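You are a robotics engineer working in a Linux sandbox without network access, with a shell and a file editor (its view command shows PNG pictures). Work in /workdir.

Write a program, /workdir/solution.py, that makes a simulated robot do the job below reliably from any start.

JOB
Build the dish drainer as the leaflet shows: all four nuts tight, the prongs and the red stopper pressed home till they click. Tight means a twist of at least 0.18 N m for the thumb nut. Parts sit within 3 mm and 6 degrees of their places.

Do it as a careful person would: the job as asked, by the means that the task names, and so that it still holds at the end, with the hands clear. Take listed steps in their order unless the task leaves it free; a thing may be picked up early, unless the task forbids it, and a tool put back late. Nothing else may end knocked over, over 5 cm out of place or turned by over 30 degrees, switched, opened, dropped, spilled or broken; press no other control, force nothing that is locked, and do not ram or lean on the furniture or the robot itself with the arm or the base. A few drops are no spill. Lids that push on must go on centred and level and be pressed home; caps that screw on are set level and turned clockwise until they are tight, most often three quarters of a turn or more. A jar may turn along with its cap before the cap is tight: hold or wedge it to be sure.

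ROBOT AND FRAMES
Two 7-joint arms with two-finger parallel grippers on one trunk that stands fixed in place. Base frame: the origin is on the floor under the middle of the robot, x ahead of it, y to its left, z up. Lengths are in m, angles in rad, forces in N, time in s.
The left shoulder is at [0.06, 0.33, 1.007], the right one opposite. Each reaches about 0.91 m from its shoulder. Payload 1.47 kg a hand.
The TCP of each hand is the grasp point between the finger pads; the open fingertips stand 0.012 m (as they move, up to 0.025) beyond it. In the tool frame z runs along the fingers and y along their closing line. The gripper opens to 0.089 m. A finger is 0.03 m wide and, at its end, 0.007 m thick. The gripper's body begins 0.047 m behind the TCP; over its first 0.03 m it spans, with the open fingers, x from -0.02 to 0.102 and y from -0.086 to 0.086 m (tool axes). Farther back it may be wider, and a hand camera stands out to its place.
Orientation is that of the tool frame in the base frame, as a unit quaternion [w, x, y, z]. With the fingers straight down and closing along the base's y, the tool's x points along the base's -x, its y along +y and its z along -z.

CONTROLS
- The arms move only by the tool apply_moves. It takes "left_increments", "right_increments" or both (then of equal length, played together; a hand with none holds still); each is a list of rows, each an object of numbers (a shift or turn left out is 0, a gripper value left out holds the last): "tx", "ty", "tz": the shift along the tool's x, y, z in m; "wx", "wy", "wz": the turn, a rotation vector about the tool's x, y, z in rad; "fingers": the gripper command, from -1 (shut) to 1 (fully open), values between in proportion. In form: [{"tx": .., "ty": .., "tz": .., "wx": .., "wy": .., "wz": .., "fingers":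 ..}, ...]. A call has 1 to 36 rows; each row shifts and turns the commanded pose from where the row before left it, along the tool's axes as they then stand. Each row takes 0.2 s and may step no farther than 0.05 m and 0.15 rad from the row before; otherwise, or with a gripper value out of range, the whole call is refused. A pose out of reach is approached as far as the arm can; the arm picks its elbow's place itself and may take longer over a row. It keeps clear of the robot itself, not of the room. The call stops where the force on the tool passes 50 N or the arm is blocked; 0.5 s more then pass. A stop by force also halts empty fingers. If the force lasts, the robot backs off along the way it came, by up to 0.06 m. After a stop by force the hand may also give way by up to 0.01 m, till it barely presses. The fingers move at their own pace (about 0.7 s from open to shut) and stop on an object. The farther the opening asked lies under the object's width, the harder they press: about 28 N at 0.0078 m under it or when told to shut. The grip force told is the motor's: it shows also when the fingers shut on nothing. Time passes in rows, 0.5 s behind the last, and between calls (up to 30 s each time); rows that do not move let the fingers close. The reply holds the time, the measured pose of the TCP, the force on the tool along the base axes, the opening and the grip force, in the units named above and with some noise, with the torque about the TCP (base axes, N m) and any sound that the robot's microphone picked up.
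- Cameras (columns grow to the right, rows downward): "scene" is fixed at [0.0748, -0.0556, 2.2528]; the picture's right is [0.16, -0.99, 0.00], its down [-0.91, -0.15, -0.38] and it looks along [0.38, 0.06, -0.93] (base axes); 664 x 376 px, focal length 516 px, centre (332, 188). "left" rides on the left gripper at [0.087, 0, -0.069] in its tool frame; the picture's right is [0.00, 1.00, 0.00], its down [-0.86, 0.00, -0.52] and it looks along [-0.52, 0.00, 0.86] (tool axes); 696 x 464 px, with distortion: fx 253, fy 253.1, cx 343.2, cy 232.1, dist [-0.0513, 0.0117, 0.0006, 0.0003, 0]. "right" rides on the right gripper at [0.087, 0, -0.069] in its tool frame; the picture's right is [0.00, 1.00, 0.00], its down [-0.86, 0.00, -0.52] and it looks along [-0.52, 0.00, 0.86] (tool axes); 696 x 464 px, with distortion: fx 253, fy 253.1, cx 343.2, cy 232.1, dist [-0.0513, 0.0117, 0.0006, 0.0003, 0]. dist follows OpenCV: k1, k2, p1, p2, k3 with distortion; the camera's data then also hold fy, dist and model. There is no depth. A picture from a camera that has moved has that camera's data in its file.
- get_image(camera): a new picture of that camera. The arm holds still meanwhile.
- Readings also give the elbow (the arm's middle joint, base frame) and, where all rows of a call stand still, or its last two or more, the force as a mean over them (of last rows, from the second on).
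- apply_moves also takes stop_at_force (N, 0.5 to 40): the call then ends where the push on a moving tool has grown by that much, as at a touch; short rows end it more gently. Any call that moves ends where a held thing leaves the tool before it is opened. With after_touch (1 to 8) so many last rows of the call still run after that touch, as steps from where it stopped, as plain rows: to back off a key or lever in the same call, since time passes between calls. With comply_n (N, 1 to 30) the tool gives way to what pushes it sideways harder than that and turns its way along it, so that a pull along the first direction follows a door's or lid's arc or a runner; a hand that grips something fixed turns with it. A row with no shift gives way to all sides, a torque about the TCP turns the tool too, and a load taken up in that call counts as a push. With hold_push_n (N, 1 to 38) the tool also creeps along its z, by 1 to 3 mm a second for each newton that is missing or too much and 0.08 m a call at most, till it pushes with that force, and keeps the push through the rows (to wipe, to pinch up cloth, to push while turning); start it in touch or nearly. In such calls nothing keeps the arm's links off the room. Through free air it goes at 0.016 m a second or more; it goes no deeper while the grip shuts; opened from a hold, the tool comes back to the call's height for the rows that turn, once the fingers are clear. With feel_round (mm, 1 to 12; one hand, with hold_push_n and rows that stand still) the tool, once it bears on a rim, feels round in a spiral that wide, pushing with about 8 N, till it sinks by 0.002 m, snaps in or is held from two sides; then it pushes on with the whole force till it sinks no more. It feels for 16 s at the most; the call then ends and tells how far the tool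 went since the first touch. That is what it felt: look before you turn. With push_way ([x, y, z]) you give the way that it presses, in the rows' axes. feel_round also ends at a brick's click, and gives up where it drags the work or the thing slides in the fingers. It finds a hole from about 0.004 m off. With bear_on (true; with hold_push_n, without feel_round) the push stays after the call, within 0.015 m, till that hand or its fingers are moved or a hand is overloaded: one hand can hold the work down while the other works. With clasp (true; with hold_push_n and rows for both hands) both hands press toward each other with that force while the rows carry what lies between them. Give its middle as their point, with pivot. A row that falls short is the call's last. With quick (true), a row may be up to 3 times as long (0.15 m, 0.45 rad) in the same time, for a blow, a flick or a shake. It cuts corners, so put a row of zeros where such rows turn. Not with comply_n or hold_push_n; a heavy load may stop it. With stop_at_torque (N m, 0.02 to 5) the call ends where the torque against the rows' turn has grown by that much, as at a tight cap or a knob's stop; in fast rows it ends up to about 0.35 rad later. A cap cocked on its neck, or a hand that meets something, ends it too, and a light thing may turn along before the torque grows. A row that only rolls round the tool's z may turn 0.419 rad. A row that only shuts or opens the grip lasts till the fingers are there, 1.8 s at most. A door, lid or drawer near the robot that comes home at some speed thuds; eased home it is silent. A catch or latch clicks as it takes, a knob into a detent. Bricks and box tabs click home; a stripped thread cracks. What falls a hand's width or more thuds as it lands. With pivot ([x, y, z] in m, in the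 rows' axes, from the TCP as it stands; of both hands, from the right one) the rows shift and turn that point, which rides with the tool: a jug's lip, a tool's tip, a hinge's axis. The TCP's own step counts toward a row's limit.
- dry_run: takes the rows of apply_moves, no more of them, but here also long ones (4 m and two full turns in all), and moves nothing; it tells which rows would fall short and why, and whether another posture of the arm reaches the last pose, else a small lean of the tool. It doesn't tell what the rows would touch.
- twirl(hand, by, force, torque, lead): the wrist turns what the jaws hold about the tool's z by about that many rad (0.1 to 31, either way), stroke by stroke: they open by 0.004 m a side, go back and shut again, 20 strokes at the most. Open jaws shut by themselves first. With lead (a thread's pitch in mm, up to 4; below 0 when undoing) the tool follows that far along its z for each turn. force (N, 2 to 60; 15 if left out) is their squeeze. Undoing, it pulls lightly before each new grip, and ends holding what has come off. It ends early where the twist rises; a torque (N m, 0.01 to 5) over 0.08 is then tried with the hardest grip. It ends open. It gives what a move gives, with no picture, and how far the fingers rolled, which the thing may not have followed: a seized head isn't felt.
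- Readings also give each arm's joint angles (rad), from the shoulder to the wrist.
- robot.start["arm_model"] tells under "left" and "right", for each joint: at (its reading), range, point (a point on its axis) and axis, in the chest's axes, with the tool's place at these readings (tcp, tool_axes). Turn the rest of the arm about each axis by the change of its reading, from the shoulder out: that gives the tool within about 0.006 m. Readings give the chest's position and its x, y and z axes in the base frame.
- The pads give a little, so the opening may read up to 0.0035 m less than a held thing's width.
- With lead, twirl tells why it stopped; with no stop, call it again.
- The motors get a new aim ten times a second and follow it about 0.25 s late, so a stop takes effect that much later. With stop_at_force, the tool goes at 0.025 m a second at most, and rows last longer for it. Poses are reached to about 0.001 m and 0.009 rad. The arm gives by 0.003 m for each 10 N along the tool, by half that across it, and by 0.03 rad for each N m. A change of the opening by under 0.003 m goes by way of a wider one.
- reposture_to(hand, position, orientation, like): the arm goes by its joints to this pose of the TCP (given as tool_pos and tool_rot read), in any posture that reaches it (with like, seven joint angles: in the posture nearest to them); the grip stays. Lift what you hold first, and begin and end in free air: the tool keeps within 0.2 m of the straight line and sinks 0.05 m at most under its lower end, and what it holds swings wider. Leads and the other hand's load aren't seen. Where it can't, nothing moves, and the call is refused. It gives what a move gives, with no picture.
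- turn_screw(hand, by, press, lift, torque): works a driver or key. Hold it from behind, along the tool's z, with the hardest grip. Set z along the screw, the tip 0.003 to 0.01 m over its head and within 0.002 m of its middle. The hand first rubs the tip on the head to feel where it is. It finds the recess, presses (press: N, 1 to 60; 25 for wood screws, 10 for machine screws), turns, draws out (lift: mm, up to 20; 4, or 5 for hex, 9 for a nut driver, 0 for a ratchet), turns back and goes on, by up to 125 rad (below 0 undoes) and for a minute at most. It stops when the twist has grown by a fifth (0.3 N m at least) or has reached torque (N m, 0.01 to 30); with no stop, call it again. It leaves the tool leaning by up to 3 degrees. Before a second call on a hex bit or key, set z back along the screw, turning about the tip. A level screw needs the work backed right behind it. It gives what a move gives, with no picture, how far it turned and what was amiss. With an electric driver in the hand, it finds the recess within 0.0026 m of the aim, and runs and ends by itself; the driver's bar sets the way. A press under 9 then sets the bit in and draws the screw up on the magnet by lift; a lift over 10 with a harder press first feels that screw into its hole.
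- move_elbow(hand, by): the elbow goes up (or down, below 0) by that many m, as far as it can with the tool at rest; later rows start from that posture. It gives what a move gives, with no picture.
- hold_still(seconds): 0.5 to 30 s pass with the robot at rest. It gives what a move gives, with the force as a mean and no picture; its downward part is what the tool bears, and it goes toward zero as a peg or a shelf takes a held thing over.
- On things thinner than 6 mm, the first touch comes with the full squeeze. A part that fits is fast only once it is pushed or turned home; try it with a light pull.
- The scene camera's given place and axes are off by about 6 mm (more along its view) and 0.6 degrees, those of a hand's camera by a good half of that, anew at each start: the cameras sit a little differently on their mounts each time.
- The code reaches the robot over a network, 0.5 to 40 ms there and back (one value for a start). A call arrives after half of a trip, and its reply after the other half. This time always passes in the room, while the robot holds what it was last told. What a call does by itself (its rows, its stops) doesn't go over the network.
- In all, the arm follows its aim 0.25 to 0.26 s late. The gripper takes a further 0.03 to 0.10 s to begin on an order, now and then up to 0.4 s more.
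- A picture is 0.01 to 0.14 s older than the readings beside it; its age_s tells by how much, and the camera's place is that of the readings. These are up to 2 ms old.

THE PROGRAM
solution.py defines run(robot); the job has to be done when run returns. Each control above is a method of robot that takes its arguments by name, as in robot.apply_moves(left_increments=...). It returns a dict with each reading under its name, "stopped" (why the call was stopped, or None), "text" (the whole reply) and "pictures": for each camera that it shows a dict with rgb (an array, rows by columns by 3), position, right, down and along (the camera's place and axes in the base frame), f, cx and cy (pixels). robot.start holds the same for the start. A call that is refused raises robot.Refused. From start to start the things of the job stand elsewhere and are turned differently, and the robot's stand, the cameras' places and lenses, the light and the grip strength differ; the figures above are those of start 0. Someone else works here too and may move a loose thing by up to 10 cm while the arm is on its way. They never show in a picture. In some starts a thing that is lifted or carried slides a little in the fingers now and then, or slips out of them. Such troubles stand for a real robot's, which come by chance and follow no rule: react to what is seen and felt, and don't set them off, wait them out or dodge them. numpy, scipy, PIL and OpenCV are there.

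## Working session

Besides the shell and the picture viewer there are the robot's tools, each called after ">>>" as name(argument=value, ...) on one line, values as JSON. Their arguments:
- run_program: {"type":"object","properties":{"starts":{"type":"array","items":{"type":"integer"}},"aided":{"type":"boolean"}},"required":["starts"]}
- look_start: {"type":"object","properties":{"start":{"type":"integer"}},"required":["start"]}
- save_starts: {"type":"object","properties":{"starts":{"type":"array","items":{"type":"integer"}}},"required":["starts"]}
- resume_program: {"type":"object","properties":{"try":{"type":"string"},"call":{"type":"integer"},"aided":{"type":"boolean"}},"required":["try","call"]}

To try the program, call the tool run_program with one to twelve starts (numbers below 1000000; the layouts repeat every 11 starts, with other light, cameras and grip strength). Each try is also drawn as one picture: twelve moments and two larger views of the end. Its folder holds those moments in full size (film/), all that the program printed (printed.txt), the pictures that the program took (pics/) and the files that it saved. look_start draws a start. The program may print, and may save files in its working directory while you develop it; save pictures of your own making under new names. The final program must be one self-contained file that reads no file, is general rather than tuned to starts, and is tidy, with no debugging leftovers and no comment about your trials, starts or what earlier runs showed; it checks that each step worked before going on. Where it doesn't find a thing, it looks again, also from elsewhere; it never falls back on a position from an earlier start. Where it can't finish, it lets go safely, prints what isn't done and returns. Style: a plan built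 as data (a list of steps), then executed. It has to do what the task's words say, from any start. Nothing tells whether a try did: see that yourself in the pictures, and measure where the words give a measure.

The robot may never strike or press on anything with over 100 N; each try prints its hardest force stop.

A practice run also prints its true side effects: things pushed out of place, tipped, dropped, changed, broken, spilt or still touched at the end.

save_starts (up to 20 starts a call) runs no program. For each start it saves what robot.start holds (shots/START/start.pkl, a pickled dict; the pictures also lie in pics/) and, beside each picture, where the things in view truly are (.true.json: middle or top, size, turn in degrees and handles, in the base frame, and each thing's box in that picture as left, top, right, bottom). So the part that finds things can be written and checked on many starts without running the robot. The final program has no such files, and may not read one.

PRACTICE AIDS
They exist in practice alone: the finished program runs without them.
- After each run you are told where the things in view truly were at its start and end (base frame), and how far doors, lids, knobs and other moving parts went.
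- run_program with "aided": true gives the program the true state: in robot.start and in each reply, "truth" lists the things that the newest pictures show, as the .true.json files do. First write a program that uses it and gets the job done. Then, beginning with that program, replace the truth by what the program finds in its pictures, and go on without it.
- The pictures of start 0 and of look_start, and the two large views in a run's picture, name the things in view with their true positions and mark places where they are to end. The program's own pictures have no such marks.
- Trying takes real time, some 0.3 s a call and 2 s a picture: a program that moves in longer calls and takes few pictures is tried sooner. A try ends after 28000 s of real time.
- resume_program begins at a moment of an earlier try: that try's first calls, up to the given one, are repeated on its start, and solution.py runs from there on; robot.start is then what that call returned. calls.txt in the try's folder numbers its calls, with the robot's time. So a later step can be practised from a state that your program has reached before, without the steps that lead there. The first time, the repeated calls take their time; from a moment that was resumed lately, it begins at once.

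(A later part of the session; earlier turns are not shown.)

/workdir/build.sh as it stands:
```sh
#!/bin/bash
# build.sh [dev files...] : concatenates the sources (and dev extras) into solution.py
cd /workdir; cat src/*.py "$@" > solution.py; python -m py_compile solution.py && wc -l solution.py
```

```bash
cd /workdir; cat src/h_job.py; cat dev/harness.py
```

```text
# ---------------------------------------------------------------------------- the work

SURVEY = [(0.38, 0.36, 0.0, 0.35), (0.52, 0.34, 1.5, 0.45), (0.64, 0.33, 0.0, 0.5), (0.55, 0.22, -1.5, 0.2)]
FROM_ABOVE = [(-1.5, 0.1, 0.3), (-0.5, 0.55, 0.3), (0.5, 0.2, 0.3), (1.5, 0.4, 0.3)]
FROM_ASIDE = [(2.2, -0.3, 0.24), (0.75, -0.2, 0.22), (-0.75, -0.2, 0.22), (-2.2, -0.3, 0.24)]
PECKS = np.vstack([np.zeros((2, 3)), 1.5 * MM * circle(6), 3 * MM * circle(10)])
SLIDES = [pose((x * MM, 0, z * MM), (0, turn, 0)) for x in (-7, 0, 7) for z in (-7, 0, 7) for turn in (-0.14, 0, 0.14)]
SLIDE_SPREAD = np.array([5 * MM, 0.7 * MM, 5 * MM, 0.02, 0.1, 0.003])
SEAT_SPREAD = np.array([1.5 * MM, 1.5 * MM, 1 * MM, 0.03, 0.03, 0.01])
TOUCH_FORCE, WEDGE_TORQUE = 4, 0.14
SEATING_TORQUE, TIGHT_TORQUES = 0.1, (0.25, 0.3)


def shows_at(kind, frame, view):
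    """Whether the view shows a part of this kind well within the job's tolerance of frame."""
    wanted = Thing(kind, frame)
    sighting = fit(Thing(kind, frame), [view], SEAT_SPREAD)
    return sighting.match > 0.5 and norm(sighting.middle - wanted.middle) < 3 * MM and tilt_of(sighting.frame) < 0.06


class Builder:
    """Carries out the steps.

    busy is the arm at work, load the thing in its hand, hold that thing's pose in the tool's frame and origin the
    pose it was taken from. doubts are places that need another look."""

    def __init__(self, robot):
        self.arms = [Arm(robot, "left"), Arm(robot, "right")]
        self.world, self.doubts = World(), []
        self.busy = self.load = self.hold = self.origin = None

    # ------------------------------------------------------------------------ moving

    def bulk(self, arm):
        """Points on the hand and on what it holds, in tool axes."""
        points = gripper_points(round(arm.opening, 2))
        return points if self.load is None else np.vstack([points, apply(self.hold, np.vstack(self.load.kind.pieces))])

    def rise(self, arm):
        lift = raised(arm.aim, self.bulk(arm))[2, 3] - arm.aim[2, 3]
        if lift > 3 * MM:
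            arm.go(shift(z=lift) @ arm.aim if self.load else backed_off(arm.aim, lift))

    def travel(self, arm, goal, opening=None):
        """Goes up and across to above goal, round the leaflet if need be, once the other arm is out of the way."""
        if self.busy not in (arm, None):
            self.travel(self.busy, self.busy.rest)
        self.busy = arm
        points = self.bulk(arm) if opening is None else np.vstack([self.bulk(arm), gripper_points(opening)])
        start, end, obstacles = raised(arm.aim, points), raised(goal, points), self.world.obstacles([self.load])
        for back in np.arange(0, 0.4, 0.05):
            limit = max(start[0, 3], end[0, 3]) - back
            stops = [start] + [shift(x=limit - tool[0, 3]) @ tool for tool in (start, end) if tool[0, 3] > limit] + [end]
            way = [tool for pair in zip(stops, stops[1:]) for tool in arm.between(*pair)]
            rooms = [self.world.room(obstacles, apply(tool, points)) for tool in way]
            if min(rooms) >= min(rooms[0], rooms[-1]):
                break
        self.rise(arm)
        for stop in stops[1:]:
            for tool in arm.between(arm.aim, stop)[::-6][::-1]:
                arm.untwist()
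                arm.go(raised(tool, points), opening=opening)
        arm.untwist()

    def withdraw(self):
        if self.busy:
            self.travel(self.busy, self.busy.rest)
        self.busy = None

    # ------------------------------------------------------------------------ looking

    def look_over_table(self, arm):
        views = []
        for x, y, yaw, lean in SURVEY:
            self.travel(arm, tool_pose((x, y * arm.sign, TABLE + 0.33), yaw * arm.sign, lean), FULLY_OPEN)
            views.append(arm.look())
        return views

    def look_around(self, point, sides, arm=None):
        """Pictures of a point from sides given as turn, lean and distance, or from as near as the arm can safely get."""
        arm = arm or max(self.arms, key=lambda arm: arm.sign * point[1] + 0.15 * (arm is self.busy))
        obstacles, views = self.world.obstacles(), []
        for turn, lean, distance in sides:
            tool = tool_pose(point, arm.bearing(tool_pose(point, 0)) + turn * arm.sign, lean)
            tool = tool @ shift(*-apply(CAMERA_IN_TOOL, (0, -0.25 * distance, distance)))
            tool = raised(tool, gripper_points(FULLY_OPEN))
            retreat = (arm.rest[:3, 3] + (0.1, 0, -0.1) - tool[:3, 3]) / 12
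            for _ in range(12):
                if arm.reaches(tool) and arm.bend(tool) > 0.2 \
                        and self.world.room(obstacles, apply(tool, gripper_points(FULLY_OPEN))) == len(MARGINS):
                    self.travel(arm, tool, FULLY_OPEN)
                    views.append(arm.look())
                    break
                tool = shift(*retreat) @ tool
        return views

    def find_base(self, views, cameras=()):
        """Searches the views for the base, and calibrates the given cameras on it."""
        options = []
        for thing in sweep(BASE, views, WORK_AREA, TABLE, 4):
            for camera in cameras:
                camera.mount = np.eye(4)
            fit(thing, views, reaches=(8, 8, 6, 6, 4, 3, 2), cameras=cameras)
            options.append((thing, [camera.mount for camera in cameras]))
        base, mounts = max(options, key=lambda option: option[0].match, default=(None, []))
        if base is None or base.match < BASE.least_match:
            raise Trouble("the base wasn't found")
        for camera, mount in zip(cameras, mounts):
            camera.mount = mount
        self.world.base = base
        self.world.move_base(base.frame)

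    def check_base(self, view):
        """Follows the base if it has shifted a little."""
        world = self.world
        hidden_by = [thing for thing in world.parts if thing.seat is not None or thing is self.load]
        for spread, reaches in ((0.4, (4, 3, 2, 2)), (2, (16, 14, 12, 10) + WIDE_REACHES)):
            base = fit(Thing(BASE, world.base.frame), [view], spread * BASE.spread, None, reaches, hidden_by)
            if base.match > BASE.least_match:
                world.move_base(base.frame)
                return
        world.base.match = 0.0
        raise Trouble("the base isn't where it was")

    def check_load(self, arm, view):
        """Measures how the load sits in the fingers."""
        thing, kind, tool = self.load, self.load.kind, arm.tool
        if not arm.holds(kind):
            raise Trouble(f"the {kind.name} slipped out of the fingers")
        pads, thing.frame = tool @ shift(z=12 * MM), tool @ self.hold
        sighting = fit(Thing(kind, thing.frame), [view], kind.play, pads, (6, 4, 3, 2, 2))
        if sighting.match < 0.75:
            slid = max((fit(Thing(kind, pads @ slide @ inverse(pads) @ thing.frame), [view], SLIDE_SPREAD, pads, WIDE_REACHES)
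                        for slide in SLIDES), key=lambda option: option.match)
            sighting = slid if slid.match > sighting.match + 0.2 else sighting
        moved, self.hold = norm(sighting.middle - thing.middle), inverse(tool) @ sighting.frame
        thing.frame = sighting.frame
        if sighting.match < 0.4 or kind.small and (moved > 2 * MM or tilt_of(thing.frame) > 0.07):
            raise Trouble(f"the {kind.name} slid in the fingers")

    def lose(self, thing):
        """Forgets a thing, so that it is looked for anew."""
        self.world.parts.remove(thing)
        self.doubts.append(np.r_[thing.middle[:2], TABLE])

    def relocate(self, thing, view):
        """Makes sure that a loose thing is still where it was."""
        sighting = fit(Thing(thing.kind, thing.frame), [view], 0.4 * thing.kind.spread)
        if sighting.match < thing.kind.least_match:
            self.lose(thing)
            raise Trouble(f"the {thing.kind.name} isn't where it was")
        thing.frame = sighting.frame

    def confirm(self, things, views, heights=(0.0,)):
        """Makes sure that things sit at one of these heights over their seats; looks from more sides before it doubts."""
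        for sides in ([], FROM_ABOVE, FROM_ASIDE):
            for view in self.look_around(things[0].middle, sides) or views:
                self.check_base(view)
                things = [thing for thing in things
                          if not any(shows_at(thing.kind, shift(z=height) @ thing.frame, view) for height in heights)]
            if not things:
                return
        for thing in things:
            self.lose(thing)
        raise Trouble(f"a {things[0].kind.name} isn't in its place")

    # ------------------------------------------------------------------------ taking and putting

    def pick_up(self, carry):
        """Comes down on a thing in two stages, making sure at each that it is still there, and grips it."""
        arm, thing, world = carry.arm, carry.thing, self.world
        self.travel(arm, backed_off(thing.frame @ carry.grip, 30 * MM), carry.opening)
        self.relocate(thing, arm.look())
        tool = thing.frame @ carry.grip
        over = np.vstack(thing.pieces)[:, 2].max() + 8 * MM - apply(tool, gripper_points(carry.opening))[:, 2].min()
        arm.descend(backed_off(tool, over))
        self.relocate(thing, arm.look())
        tool = thing.frame @ carry.grip
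        arm.settle(backed_off(tool, over - 4 * MM), [0])
        if arm.feel(backed_off(arm.aim, tool[2, 3] - arm.tool[2, 3]), TOUCH_FORCE + 1, 4 * MM) \
                and arm.tool[2, 3] > tool[2, 3] + 3 * MM:
            for finger in finger_blocks(carry.opening)[:2]:
                world.note_bump(apply(arm.tool, finger[:4]))
            self.lose(thing)
            raise Trouble(f"the fingers met something beside the {thing.kind.name}")
        arm.grip(0.0)
        if not arm.holds(thing.kind):
            arm.grip(carry.opening)
            self.lose(thing)
            raise Trouble(f"the fingers missed the {thing.kind.name}")
        self.load, self.hold, self.origin = thing, inverse(arm.tool) @ thing.frame, thing.frame
        self.hold[1, 3] -= (self.hold @ carry.grip)[1, 3]
        if not arm.pull(30 * MM):
            raise Trouble(f"the {thing.kind.name} didn't come free")

    def let_go(self, arm):
        self.load.frame = arm.tool @ self.hold
        arm.grip(self.load.kind.width + 2 * RELEASE_GAP)
        self.load = None
        self.rise(arm)

    def set_down(self, arm, place):
        thing, tool = self.load, place @ inverse(self.hold)
        self.travel(arm, tool)
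        arm.descend(shift(z=35 * MM) @ tool)
        arm.settle(shift(z=27 * MM) @ tool)
        arm.feel(shift(z=-42 * MM) @ arm.aim, TOUCH_FORCE, 3 * MM)
        self.let_go(arm)
        thing.examined, thing.match = False, min(thing.match, 0.7)
        if thing.kind is not HOOP and not thing.fallen:
            thing.frame = upright((*thing.position[:2], self.world.floor_at(thing.position)), yaw_of(thing.frame))

    def move_aside(self, thing, near, keep_out=(), onward=None):
        """Puts a thing on a free place, and tells whether there was a way to."""
        carry = plan_move(self.world, self.arms, thing, near, keep_out, onward)
        if carry:
            self.pick_up(carry)
            self.origin = carry.target
            self.set_down(carry.arm, carry.target)
        return bool(carry)

    def make_way(self, thing, target):
        """Moves a neighbour that keeps the hands from a thing, or else stands the thing where it is handier."""
        world = self.world
        for other in world.parts:
            if other.seat is None and other.kind is not HOOP and 0 < norm(other.position - thing.position) < 0.2 \
                    and not thing.fallen and plan_carry(world, self.arms, thing, target, world.obstacles([thing, other])):
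                return self.move_aside(other, other.position, [thing.position + 0.16 * circle(12)])
        return thing.kind is not HOOP and self.move_aside(thing, (thing.position + (0.45, 0, 0)) / 2, onward=target)

    def gather(self, kind):
        """The loose parts of a kind, after a search if there are none and a closer look at any that is unclear."""
        world = self.world
        if not world.loose(kind):
            world.update([view for arm in self.arms for view in self.look_over_table(arm)], WORK_AREA)
        for side in (0, 0.3, -0.3):
            if not world.loose(kind):
                world.update(self.look_around(world.base.position + (0, side, 0), FROM_ABOVE + FROM_ASIDE), WORK_AREA)
        for thing in world.loose(kind):
            if not thing.examined and (thing.match < kind.sure_match or thing.fallen):
                views = self.look_around(thing.middle, FROM_ASIDE + FROM_ABOVE[:1])
                thing.examined, thing.match = True, 0.0
                world.update(views, around(thing.middle, 0.15), [kind])
        return world.loose(kind)

    def choose(self, kind, seat):
        """Plans to bring a part to its seat: one that is already there but sits badly, or else the handiest."""
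        world = self.world
        target = Thing(kind, world.base.frame @ seat)
        for _ in range(5):
            things = self.gather(kind)
            if not things:
                raise Trouble(f"no loose {kind.name} was found")
            things = [thing for thing in things if norm(thing.position - target.position) < 12 * MM] or things
            carries = [plan_carry(world, self.arms, thing, target.frame) for thing in things if not thing.fallen]
            if any(carries):
                return min(filter(None, carries), key=lambda carry: carry.cost)
            if not any(self.make_way(thing, target.frame) for thing in things):
                break
        raise Trouble(f"no hand can bring a {kind.name} to its place")

    def insert(self, arm, seat):
        """Lines the load up over its seat by sight and lowers it by touch; tries close by if it meets the edge."""
        kind, world = self.load.kind, self.world
        mount = Thing(SOCKETS, world.base.frame)

        def goal(height):
            return mount.frame @ shift(z=height) @ seat @ inverse(self.hold)

        def height():
            return (inverse(mount.frame @ seat) @ arm.tool @ self.hold)[2, 3]

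        def line_up():
            view = arm.look()
            self.check_load(arm, view)
            self.check_base(view)
            mount.frame = world.base.frame
            if kind is HOOP:
                fit(mount, [view], reaches=(3, 2, 2), hidden_by=[thing for thing in world.parts if thing.kind is HOOP])

        def home():
            return arm.clicked if kind.clicks else height() < kind.slack

        self.travel(arm, goal(0))
        line_up()
        arm.descend(goal(kind.entry + 11 * MM))
        arm.sounds = ""
        for offset in PECKS:
            line_up()
            arm.settle(shift(*offset) @ goal(kind.entry + 3 * MM))
            if not arm.feel(shift(z=-height() - 8 * MM) @ arm.aim, TOUCH_FORCE):
                raise Trouble(f"the {kind.name} met nothing at its place")
            if kind.press and height() < kind.entry - 2.5 * MM and not home():
                arm.feel(shift(z=-height() - 8 * MM) @ arm.aim, kind.press, 1.5 * MM)
            if home() and arm.holds(kind):
                return
            if not arm.pull(kind.entry + 11 * MM - height()):
                break
        raise Trouble(f"the {kind.name} wouldn't go into its place")

    def wedge(self, arm):
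        """Turns a seated hoop until its legs bear on opposite sides of their wide holes, so that it can't lean."""
        for _ in range(3):
            centre = shift(*(arm.tool @ self.hold)[:3, 3])
            missing = WEDGE_TORQUE + arm.read("wrist_torque")[2]
            if missing > 0.02:
                arm.follow([centre @ spin(angle) @ inverse(centre) @ arm.aim for angle in np.arange(1, 13) * 0.005],
                           stop_at_torque=missing + 0.04)

    def free_hand(self):
        """After a trouble, puts the load back or else down, and lifts the open hand clear."""
        arm, thing = self.busy, self.load
        if thing and arm.holds(thing.kind):
            place, self.origin = self.origin, None
            if place is not None and arm.pull(20 * MM):
                self.set_down(arm, place)
                return
            arm.feel(shift(z=TABLE - (arm.tool @ self.hold)[2, 3]) @ arm.aim, TOUCH_FORCE, 5 * MM)
        if thing:
            self.let_go(arm)
            self.lose(thing)
        elif arm:
            if arm.read("finger_force") > 5:
                arm.grip(arm.opening + 2 * RELEASE_GAP)
            self.rise(arm)

    def recover(self):
        """Frees the hand, and looks again wherever something was amiss."""
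        world = self.world
        self.free_hand()
        if world.base and not world.base.match:
            self.find_base(self.look_around(world.base.position, FROM_ABOVE + FROM_ASIDE))
        while self.doubts:
            point = self.doubts.pop()
            self.doubts = [other for other in self.doubts if norm(other - point) > 0.1]
            world.update(self.look_around(point, FROM_ABOVE + FROM_ASIDE), around(point, 0.3))

    # ------------------------------------------------------------------------ the steps; each passes over what is done

    def survey(self):
        """Looks the table over with both hands, calibrates their cameras on the base and finds the parts."""
        world, views = self.world, []
        if world.parts:
            return
        self.withdraw()
        cameras = [arm.camera for arm in self.arms]
        for arm in self.arms:
            inward = spin(-arm.sign * max(arm.sign * arm.bearing(arm.aim) + 0.1, 0))
            ahead = shift(*arm.shoulder) @ inward @ shift(*-arm.shoulder) @ arm.aim
            arm.go(shift(z=arm.rest[2, 3] - ahead[2, 3]) @ ahead, arm.rest, opening=FULLY_OPEN)
        for arm in self.arms:
            views += self.look_over_table(arm)
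            balance_colours(arm.camera, views[-len(SURVEY):])
        self.find_base(views, cameras)
        leaflets = [thing for thing in sweep(LEAFLET, views, WORK_AREA, TABLE, 8) if abs(yaw_of(thing.frame)) < 1]
        if not leaflets:
            raise Trouble("the leaflet wasn't found")
        world.leaflet = fit(leaflets[0], views)
        for arm in self.arms[::-1]:
            views += self.look_around(world.base.position, FROM_ABOVE, arm)
        fit(world.base, views, reaches=WIDE_REACHES, cameras=cameras)
        for kinds in ([RAIL], PARTS):
            world.parts = []
            world.update(views, WORK_AREA, kinds)
            world.map_table(views)

    def draw_near(self):
        """Slides the base nearer by its rim if its far studs are out of an upright hand's reach."""
        world = self.world
        if all(world.seated(seat) and world.seated(seat).tight for seat in SEATS[NUT]) \
                or within_reach(self.arms, world.base.frame, 2 * MM):
            return
        goal = Thing(BASE, plan_drag(world, self.arms))
        if norm(goal.position - world.base.position) < 4 * MM:
            return
        for thing in [thing for thing in world.parts if thing.seat is None]:
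            if max(cv2.pointPolygonTest(goal.footprint, corner.tolist(), True) for corner in thing.footprint) > -0.02:
                if not self.move_aside(thing, thing.position, [goal.footprint]):
                    raise Trouble(f"a {thing.kind.name} is in the base's way")
        opening = 22 * MM
        arm, grip = plan_rim_grip(world, self.arms, goal.frame, opening)
        self.travel(arm, world.base.frame @ grip, opening)
        self.check_base(arm.look())
        arm.descend(shift(z=20 * MM) @ world.base.frame @ grip)
        if arm.feel(world.base.frame @ grip, TOUCH_FORCE + 1, 4 * MM):
            raise Trouble("the fingers met something beside the base's rim")
        arm.grip(0.0)
        arm.feel(shift(*goal.position - world.base.position) @ arm.aim, 15, 5 * MM)
        world.move_base(shift(*(arm.tool[:2, 3] - (world.base.frame @ grip)[:2, 3])) @ world.base.frame)
        arm.grip(opening)
        self.rise(arm)
        self.check_base(arm.look())
        if norm(goal.position - world.base.position) > 8 * MM:
            raise Trouble("the base didn't follow the hand")

    def fit_part(self, kind, seat):
        """Brings a part to its seat."""
        world = self.world
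        if world.seated(seat):
            return
        carry = self.choose(kind, seat)
        turned_seat = inverse(world.base.frame) @ carry.target
        self.pick_up(carry)
        self.insert(carry.arm, turned_seat)
        if kind is HOOP:
            self.wedge(carry.arm)
        self.let_go(carry.arm)
        carry.thing.seat = seat
        self.confirm([carry.thing], [carry.arm.look()], np.arange(0, kind.slack - 1 * MM, 3 * MM))

    def tighten(self, seat):
        """Runs a nut down stroke by stroke until it bears each of the test torques."""
        world, opening = self.world, NUT.width + 2 * RELEASE_GAP
        nut = world.seated(seat)
        if nut.tight:
            return
        arm = max(self.arms, key=lambda arm: plan_strokes(world, arm, nut)[1] + 0.6 * (arm is self.busy))
        start, stroke = plan_strokes(world, arm, nut)
        if not stroke:
            raise Trouble("no hand has room to turn the nut")
        grip = inverse(nut.frame) @ start
        self.travel(arm, start, opening)
        self.check_base(arm.look())
        arm.descend(shift(z=28 * MM) @ nut.frame @ grip)
        arm.settle(nut.frame @ grip, np.array([22, 12, 6, 3, 0]) * MM)
        start, turned, tests = arm.aim, 0.0, None
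        while tests != []:
            arm.grip(0.0)
            if not arm.holds(NUT) or turned > 20 * np.pi:
                self.lose(nut)
                raise Trouble("the nut doesn't run down its stud")
            before = arm.roll(arm.tool)
            if tests is None:
                tests = list(TIGHT_TORQUES) if arm.twist(stroke, stop_at_torque=SEATING_TORQUE) else None
            else:
                tests = tests[1:] if arm.twist(min(stroke, 2 * FLUTE), 0.04, stop_at_torque=tests[0]) else None
            angle = before - arm.roll(arm.tool)
            turned += angle
            arm.grip(opening)
            if tests != []:
                arm.twist(-angle)
                arm.go(start)
        self.rise(arm)
        self.confirm([nut], [arm.look()])
        nut.tight = True

    def inspect(self):
        """Makes sure that every part still sits in its place."""
        self.confirm(list(self.world.parts), [])


# ---------------------------------------------------------------------------- the plan

Step = namedtuple("Step", "label action arguments")
ATTEMPTS = 8


def assembly_plan():
    steps = [Step("finding the parts", Builder.survey, ()), Step("bringing the base within reach", Builder.draw_near, ())]
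    for kind, seats in SEATS.items():
        for number, seat in enumerate(seats, 1):
            steps.append(Step(f"fitting {kind.name} {number} of {len(seats)}", Builder.fit_part, (kind, seat)))
            if kind is NUT:
                steps.append(Step(f"tightening nut {number} of {len(seats)}", Builder.tighten, (seat,)))
    return steps + [Step("checking the drainer", Builder.inspect, ()), Step("taking the hands away", Builder.withdraw, ())]


def run(robot):
    """Works through the plan; after a trouble it recovers and begins again with the first step that isn't done."""
    builder, plan, troubles = Builder(robot), assembly_plan(), Counter()
    number = 0
    while troubles[number] < ATTEMPTS:
        try:
            builder.recover()
            for number, step in enumerate(plan):
                step.action(builder, *step.arguments)
            print("The dish drainer is built.")
            return
        except (Trouble, robot.Refused) as trouble:
            print(f"Trouble in {plan[number].label}: {trouble}")
            troubles[number] += 1
    for action in (builder.free_hand, builder.free_hand, builder.withdraw):
        with suppress(Trouble, robot.Refused):
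            action()
    print("Not done: " + ", ".join(step.label for step in plan[number:]))

# ---- dev harness
import time as _time, traceback as _tb, pickle as _pk
np.set_printoptions(precision=1,suppress=True,linewidth=220)
_LOG=open('log.txt','w'); _T0=_time.time()
import builtins as _bi
def log(*a): _bi.print(*a,file=_LOG,flush=True)
class _Spy:
    def __init__(s,r): s.r=r; s.start=r.start; s.Refused=r.Refused; s.n=0; s.truth=r.start.get('truth')
    def __getattr__(s,name):
        f=getattr(s.r,name)
        def g(**k):
            try: r=f(**k)
            except s.r.Refused as e:
                log('   REFUSED',name,e); raise
            s.n+=1
            if r.get('truth'): s.truth=r['truth']
            if name=='get_image': log('   #%d pic'%s.n,k['camera']); r['pictures'][k['camera']]['n']=s.n; return r
            if name=='dry_run': return r
            side=k.get('hand') or ('left' if 'left_increments' in k else 'right')
            ex={a:v for a,v in r.items() if not a.startswith(('left_','right_','chest','stop')) and a not in('text','time','truth','pictures') and 'allow' not in a}
            o={a:v for a,v in k.items() if 'incre' not in a and a!='hand'}
            log('   #%d'%s.n,side[0],name[:5],len(k.get(side+'_increments',())),'t',r['time'],np.array(r[side+'_tool_pos'])*1000,'F',r[side+'_force'],'Tz',r[side+'_wrist_torque'][2],'w %.1f'%(r[side+'_width']*1000),r[side+'_finger_force'],'j',np.array(r[side+'_joint angles'])[[0,2,4,6]],o or '',('STOP '+r['stopped'][:110]) if r['stopped'] else '',ex or '')
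            return r
        return g
_run=run
def run(robot):
    global SPY
    SPY=_Spy(robot)
    try: _run(SPY)
    except Exception: log(_tb.format_exc()); print('CRASH',_tb.format_exc()[-300:])
    log('real',_time.time()-_T0)

def print(*a): log('PRINT #%d'%SPY.n,*a); _bi.print('#%d'%SPY.n,a[0].replace('Trouble in ','')[:90] if len(a)==1 else a)
import sys as _sys
_fit=fit
def _draw(v,t,hid):
    m=cv2.resize(np.clip(v.rgb*1.25,0,255).astype(np.uint8),None,fx=2,fy=2,interpolation=cv2.INTER_CUBIC); c=v.clear(hid)
    for ch,P,N in t.kind.outlines(v,t.frame):
        uv=v.project(P); f,s,ok=find_edges(v.rgb@np.float32(ch),c,uv,N,2)
        for (a,b),g,o in zip((uv+.5)*2-.5,(s>6)&(abs(f)<1),ok):
            if o: cv2.circle(m,(int(round(a)),int(round(b))),1,(0,255,0) if g else (255,0,255),-1)
    cv2.imwrite('d%04d_%s.jpg'%(SPY.n,t.kind.name[:4].strip()),m[...,::-1])
def fit(thing,views,*a,**k):
    f0=thing.frame.copy(); r=_fit(thing,views,*a,**k); who=_sys._getframe(1).f_code.co_name
    if who not in ('spot','<listcomp>','<genexpr>'):
        ref=views[0].tool if 'load' in who else np.eye(4)
        log('  fit',who,thing.kind.name,'m%.2f'%thing.match,difference(inverse(ref)@thing.frame,inverse(ref)@f0)*1000,thing.position*1000)
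        if len(views)==1 and thing.match<0.7 and who!='shows_at': _draw(views[0],thing,())
    return r
def _wrap(cls,name,after=None):
    f=getattr(cls,name)
    def g(self,*a,**k):
        n0=SPY.n
        if cls is Builder and not after: log('>',name,*[(x.thing.kind.name,x.arm.side,x.thing.position*1000,'cost %.1f lean %.2f'%(x.cost,np.arcsin(x.grip[2,0]))) if isinstance(x,Carry) else x.name for x in a if isinstance(x,(Carry,Kind))])
        r=f(self,*a,**k)
        if after and (cls is World or SPY.n>n0): after(self,r,*a)
        return r
    setattr(cls,name,g)
def _state(B,r,*a):
    W=B.world
    if SPY.truth: log('  truth',[(t['name'][-5:],(apply(inverse(W.base.frame),t['centre'])*1000).round().astype(int).tolist(),round(t['yaw']-np.degrees(yaw_of(W.base.frame))),t['tilt']) for t in SPY.truth if 'centre' in t and a and norm(apply(inverse(W.base.frame),t['centre'])[:2]-a[-1][:2,3])<0.012])
    _pk.dump(dict(maps=(W.table,W.floor,W.ground) if not a else None,base=W.base.frame,leaflet=W.leaflet.frame,parts=[(PARTS.index(t.kind),t.frame,t.seat,t.match) for t in W.parts],cams=[(x.camera.mount,x.camera.balance) for x in B.arms],busy=B.busy and B.busy.side),open('s%04d.pkl'%SPY.n,'wb'))
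for _n in ('survey','draw_near','fit_part','tighten'): _wrap(Builder,_n,_state)
for _n in ('pick_up','set_down','insert','recover','look_around','look_over_table'): _wrap(Builder,_n)
_wrap(World,'spot',lambda W,r,kind,*a: log('  spot',kind.name,*['%s T%d s%.2f m%.2f'%(t.position*1000,np.degrees(tilt_of(t.frame)),t.score,t.match) for t in r]))

_NAMES={'rail':'rail','hoop':'hoop','nut':'nut','green cup':'cup','pink cup':'cup','prong':'prong','stopper':'stopper'}
def _inhand(B,r,arm,*a):
    t=B.load; c=apply(t.frame,[0,0,t.kind.height/2])
    ts=[x for x in SPY.truth or [] if _NAMES[t.kind.name] in x['name'] and 'centre' in x and norm(c-x['centre'])<0.05]
    if ts: log('  inhand',t.kind.name,'err(tool)',(np.array(ts[0]['centre'])-c)@arm.tool[:3,:3]*1000,'tilt',ts[0]['tilt'],'est %.1f'%np.degrees(tilt_of(t.frame)))
_cl=Builder.check_load
def _g(B,arm,*a):
    h=B.hold
    try: _cl(B,arm,*a)
    finally:
        d=difference(B.hold,h)*1000
        if norm(d[:3])>2.5 or norm(d[3:])>40: log('  SLIDE',B.load.kind.name,d)
        _inhand(B,0,arm)
Builder.check_load=_g

def _truths(B):
    W=B.world
    return [(t['name'][-4:].strip(),(apply(inverse(W.base.frame),t['centre'])*1000).round().astype(int).tolist(),t['tilt']) for t in SPY.truth or [] if 'centre' in t]
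_wrap(Builder,'inspect',lambda B,r: log('  FINAL',_truths(B)))
_wrap(Builder,'recover',lambda B,r: (log('  SEEN',[(t['name'][-4:],t['centre'],t['tilt']) for t in SPY.truth or [] if 'centre' in t and t['tilt']>4]),B.world.leaflet and _state(B,r)))
```

```bash
cd /workdir; ./build.sh dev/harness.py; python -m pyflakes solution.py 2>&1 | head; mkdir -p bak/c5; cp src/* bak/c5/; cat dev/lg.sh; cat dev/env.py; cat dev/mkresume.py
```

```text
1787 solution.py
python3.13: No module named pyflakes
#!/bin/bash
# lg.sh run from to : compact log lines between two calls
awk -v a=$2 -v b=$3 '/^   #/{n=substr($1,2)+0} n>=a&&n<=b' /workdir/runs/$1/log.txt | grep -v ' pic ' | sed -E "s/ apply / /; s/ t [0-9.]+ / /; s/ j \[[^]]*\]//; s/stopped in row ([0-9]+) \([a-z]+ hand\): the force on the tool changed by as much as was asked.*(measured one|short of it|back)[^{]*/r\1 /; s/stopped in row ([0-9]+) \([a-z]+ hand\): the (force|torque) (on the tool changed|grew)[^{]*/r\1 /; s/stopped in row ([0-9]+) \([a-z]+ hand\):/r\1/; s/; the commanded[^{]*//; s/'stop_at_//; s/ +/ /g" | cut -c1-${4:-170}
import glob,json,os,sys,time,pickle
sys.path.insert(0,'/workdir/dev')
from pk import mont
for _f in sorted(glob.glob('/workdir/src/*.py')): exec(compile(open(_f).read(),_f,'exec'))
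np.set_printoptions(precision=2,suppress=True,linewidth=200)
def picture(f):
    p=json.load(open(f[:-4]+'.json')); p['rgb']=cv2.imread(f)[...,::-1].copy(); return p
def survey_views(st,cams=None):
    if cams is None:
        cams={}
        for h in('left','right'):
            c=Camera(); c.mount,c.balance=pickle.load(open('/workdir/dev/cal9.pkl','rb'))[st,h]; cams[h]=c
    return {h:[View(picture(f),cams[h],0.0887) for f in sorted(glob.glob(f'/workdir/runs/009_start{st}/pics/*_{h}.png'))[1:]] for h in cams}
def draw(v,things,sc=1,crop=None,half=60):
    m=cv2.resize(np.clip(v.rgb*1.25,0,255).astype(np.uint8),None,fx=sc,fy=sc,interpolation=cv2.INTER_CUBIC)
    for t in things:
        for ch,P,N in t.kind.outlines(v,t.frame):
            uv=v.project(P); f,s,ok=find_edges(v.rgb@np.float32(ch),v.clear(),uv,N,2)
            for (a,b),g,o in zip((uv+.5)*sc-.5,(s>6)&(abs(f)<1),ok):
                if o: cv2.circle(m,(int(round(a)),int(round(b))),int(sc>=2),(0,255,0) if g else (255,0,255),-1)
    if crop is not None:
        c=v.project(np.array(crop))*sc; m=cv2.getRectSubPix(m,(int(2*half*sc),)*2,(float(round(c[0]))+.5,float(round(c[1]))+.5))
    return m
import lay
def true_base(st):
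    t=[t for t in lay.things(st%11) if t['name']=='drainer base'][0]; return upright([*t['centre'][:2],TABLE],np.radians(t['yaw']))
def run_views(run,n=8):
    cams={h:Camera() for h in('left','right')}
    fs=[f for f in sorted(glob.glob(f'/workdir/runs/{run}/pics/*.png'),key=lambda f:int(os.path.basename(f).split('_')[0])) if 'scene' not in f and '/000_' not in f][:n]
    vs=[View(picture(f),cams['left' if 'left' in f else 'right'],0.0887) for f in fs]
    for c in cams.values(): balance_colours(c,[v for v in vs[:8] if v.camera is c])
    return vs,list(cams.values())
def builder(st=0):
    class R: start=pickle.load(open(f'/workdir/shots/{st%11}/start.pkl','rb'))
    return Builder(R)
import re
@lru_cache(None)
def logpics(run):
    ns=[int(m.group(1)) for m in re.finditer(r'#(\d+) pic',open(f'/workdir/runs/{run}/log.txt').read())]
    fs=[f for f in sorted(glob.glob(f'/workdir/runs/{run}/pics/*.png'),key=lambda f:int(os.path.basename(f).split('_')[0])) if '/000_' not in f]
    if len(fs)>len(ns): fs=fs[-len(ns):]
    return dict(zip(ns,fs))
def state(run,n):
    fs=sorted(glob.glob(f'/workdir/runs/{run}/s[0-9]*.pkl'))
    S=pickle.load(open(([f for f in fs if int(f[-8:-4])<=n] or fs[:1])[-1],'rb'))
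    if S['maps'] is None: S['maps']=pickle.load(open(fs[0],'rb'))['maps']
    return S
def logview(run,n):
    f=logpics(run)[n]; S=state(run,n); side='left' if 'left' in f else 'right'
    c=Camera(); c.mount,c.balance=S['cams'][side=='right']
    w=88.7
    for m in re.finditer(r'#(\d+) %s \w+ .* w ([\d.]+) '%side[0],open(f'/workdir/runs/{run}/log.txt').read()):
        if int(m.group(1))<n: w=float(m.group(2))
    return View(picture(f),c,w/1000)
def world(run,n):
    S=state(run,n); W=World(); W.table,W.floor,W.ground=S['maps']; W.base=Thing(BASE,S['base']); W.leaflet=Thing(LEAFLET,S['leaflet'])
    for k,f,seat,m in S['parts']:
        t=Thing(PARTS[k],f); t.match=m; t.seat=seat; W.parts.append(t)
    return W
def nums(s): return np.array([float(x) for x in re.findall(r'-?\d+\.?\d*',s)])
def inhands(run,name):
    L=open(f'/workdir/runs/{run}/log.txt').read().split('\n'); out=[]
    for i,l in enumerate(L):
        if l.startswith('  inhand '+name):
            n=int(re.search(r'#(\d+) pic',' '.join(L[i-6:i][::-1])).group(1)); v=logview(run,n); k=[p for p in PARTS if p.name==name][0]
            e=nums(l); p=nums(L[i-1])[-3:]*MM
            out.append((n,v,p+v.tool[:3,:3]@e[:3]*MM,e[3],p))
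    return out
import sys,glob,pickle,base64,zlib
run,call=sys.argv[1],int(sys.argv[2])
fs=sorted(glob.glob(f'/workdir/runs/{run}/s[0-9]*.pkl'))
S=pickle.load(open([f for f in fs if int(f[-8:-4])<=call][-1],'rb'))
if S['maps'] is None: S['maps']=[pickle.load(open(f,'rb')) for f in fs[:2]][0]['maps']
print('\n_STATE=%r\n_FIRST=%d'%(base64.b64encode(zlib.compress(pickle.dumps(S))).decode(),call))
print('''
def restore(robot):
    import base64,zlib
    S=_pk.loads(zlib.decompress(base64.b64decode(_STATE))); robot.n=_FIRST
    B=Builder(robot); W=B.world
    W.table,W.floor,W.ground=S['maps']; W.base=Thing(BASE,S['base']); W.leaflet=Thing(LEAFLET,S['leaflet'])
    plan=assembly_plan(); seats=[s.arguments[-1] for s in plan if s.arguments]
    for k,f,seat,m in S['parts']:
        t=Thing(PARTS[k],f); t.match=m; t.seat=None if seat is None else min(seats,key=lambda s:norm(s[:3,3]-seat[:3,3])); W.parts.append(t)
    for a,(m,b) in zip(B.arms,S['cams']):
        a.camera.mount,a.camera.balance=m,b
        if a.side==S['busy']: B.busy=a
    return B,plan
''')
```

>>> run_program(starts=[143,149], aided=true)

```text
start 143: the program ran to its end; ended at 1841 s after 1422 calls; force stops 0; side effects: none; picture: runs/015_start143/film.png
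truly, at the start (base frame, m): drainer base middle [0.584, -0.036, 0.764], turned -177.0 degrees; beech rail middle [0.595, 0.25, 0.752], turned 0.0 degrees; beech rail middle [0.595, 0.305, 0.752], turned 0.0 degrees; plate hoop middle [0.67, -0.217, 0.791], turned -90.0 degrees; plate hoop middle [0.67, -0.254, 0.791], turned -90.0 degrees; plate hoop middle [0.67, -0.292, 0.791], turned -90.0 degrees; plate hoop middle [0.67, -0.33, 0.791], turned -90.0 degrees; plate hoop middle [0.67, -0.368, 0.791], turned -90.0 degrees; plate hoop middle [0.67, -0.406, 0.791], turned -90.0 degrees; cutlery cup middle [0.538, -0.287, 0.788], turned -19.0 degrees; cutlery cup middle [0.69, -0.469, 0.784], turned 4.0 degrees; thumb nut middle [0.575, 0.15, 0.748], turned -174.0 degrees; thumb nut middle [0.884, 0.334, 0.748], turned 58.0 degrees; thumb nut middle [0.513, 0.131, 0.748], turned -117.0 degrees; thumb nut middle [0.453, 0.158, 0.748], turned 57.0 degrees; glass prong middle [0.507, 0.532, 0.783], turned 154.0 degrees
truly, at the end (base frame, m): drainer base middle [0.539, -0.035, 0.764], turned -176.0 degrees; beech rail middle [0.573, -0.004, 0.768], turned 4.0 degrees; beech rail middle [0.581, -0.114, 0.768], turned 4.0 degrees; plate hoop middle [0.703, -0.12, 0.754], turned 131.0 degrees; plate hoop middle [0.617, -0.056, 0.807], turned 4.0 degrees; plate hoop middle [0.588, -0.059, 0.807], turned 4.0 degrees; plate hoop middle [0.671, -0.326, 0.797], turned -83.0 degrees; plate hoop middle [0.673, -0.367, 0.763], turned 90.0 degrees; plate hoop middle [0.667, -0.401, 0.76], turned 91.0 degrees; cutlery cup middle [0.538, -0.286, 0.788], turned -18.0 degrees; cutlery cup middle [0.69, -0.469, 0.784], turned 4.0 degrees; thumb nut middle [0.683, 0.003, 0.784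], turned 159.0 degrees; thumb nut middle [0.464, -0.012, 0.784], turned 68.0 degrees; thumb nut middle [0.471, -0.121, 0.784], turned -177.0 degrees; thumb nut middle [0.691, -0.107, 0.784], turned -18.0 degrees; glass prong middle [0.507, 0.532, 0.783], turned 154.0 degrees
#406 fitting nut 4 of 4: the left arm fell short: out of reach
#595 fitting hoop 3 of 6: a hoop isn't in its place
#746 fitting hoop 3 of 6: the hoop wouldn't go into its place
#759 fitting hoop 3 of 6: the hoop isn't where it was
#931 fitting hoop 3 of 6: the hoop wouldn't go into its place
#945 fitting hoop 3 of 6: the hoop isn't where it was
#1097 fitting hoop 3 of 6: the hoop wouldn't go into its place
#1252 fitting hoop 3 of 6: the hoop wouldn't go into its place
#1408 fitting hoop 3 of 6: the hoop wouldn't go into its place
#1422 Not done: fitting hoop 3 of 6, fitting hoop 4 of 6, fitting hoop 5 of 6, fitting hoop 6 of

start 149: the program ran to its end; ended at 920 s after 598 calls; force stops 0; side effects: none; picture: runs/015_start149/film.png
truly, at the start (base frame, m): drainer base middle [0.635, -0.038, 0.764], turned -87.0 degrees; beech rail middle [0.595, 0.2, 0.752], turned 0.0 degrees; beech rail middle [0.595, 0.255, 0.752], turned 0.0 degrees; plate hoop middle [0.67, -0.266, 0.791], turned -90.0 degrees; plate hoop middle [0.67, -0.304, 0.791], turned -90.0 degrees; plate hoop middle [0.67, -0.343, 0.791], turned -90.0 degrees; plate hoop middle [0.67, -0.381, 0.791], turned -90.0 degrees; plate hoop middle [0.67, -0.418, 0.791], turned -90.0 degrees; plate hoop middle [0.67, -0.456, 0.791], turned -90.0 degrees; cutlery cup middle [0.554, -0.279, 0.788], turned 8.0 degrees; cutlery cup middle [0.447, -0.128, 0.784], turned 4.0 degrees; thumb nut middle [0.64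, 0.463, 0.748], turned 127.0 degrees; thumb nut middle [0.478, 0.337, 0.752], turned 110.0 degrees; thumb nut middle [0.808, 0.345, 0.748], turned 177.0 degrees; thumb nut middle [0.491, 0.388, 0.752], turned 115.0 degrees; glass prong middle [0.628, 0.321, 0.787], turned -178.0 degrees
truly, at the end (base frame, m): drainer base middle [0.599, -0.035, 0.764], turned -87.0 degrees; beech rail middle [0.569, -0.001, 0.768], turned -87.0 degrees; beech rail middle [0.679, 0.004, 0.768], turned -87.0 degrees; plate hoop middle [0.67, -0.266, 0.791], turned -90.0 degrees; plate hoop middle [0.621, 0.076, 0.807], turned -87.0 degrees; plate hoop middle [0.622, 0.042, 0.807], turned -87.0 degrees; plate hoop middle [0.67, -0.38, 0.791], turned -90.0 degrees; plate hoop middle [0.67, -0.418, 0.791], turned -90.0 degrees; plate hoop middle [0.67, -0.456, 0.791], turned -90.0 degrees; cutlery cup middle [0.554, -0.279, 0.788], turned 8.0 degrees; cutlery cup middle [0.509, -0.34, 0.788], turned -13.0 degrees; thumb nut middle [0.674, 0.115, 0.784], turned 84.0 degrees; thumb nut middle [0.564, 0.109, 0.784], turned 81.0 degrees; thumb nut middle [0.684, -0.105, 0.784], turned 119.0 degrees; thumb nut middle [0.575, -0.11, 0.784], turned -8.0 degrees; glass prong middle [0.628, 0.321, 0.787], turned -178.0 degrees
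#562 fitting hoop 2 of 6: a hoop isn't in its place
#589 fitting hoop 2 of 6: the right arm fell short: out of reach
#590 fitting hoop 2 of 6: the right arm fell short: out of reach
#591 fitting hoop 2 of 6: the right arm fell short: out of reach
#592 fitting hoop 2 of 6: the right arm fell short: out of reach
#593 fitting hoop 2 of 6: the right arm fell short: out of reach
#594 fitting hoop 2 of 6: the right arm fell short: out of reach
#595 fitting hoop 2 of 6: the right arm fell short: out of reach
#598 Not done: fitting hoop 2 of 6, fitting hoop 3 of 6, fitting hoop 4 of 6, fitting hoop 5 of
```

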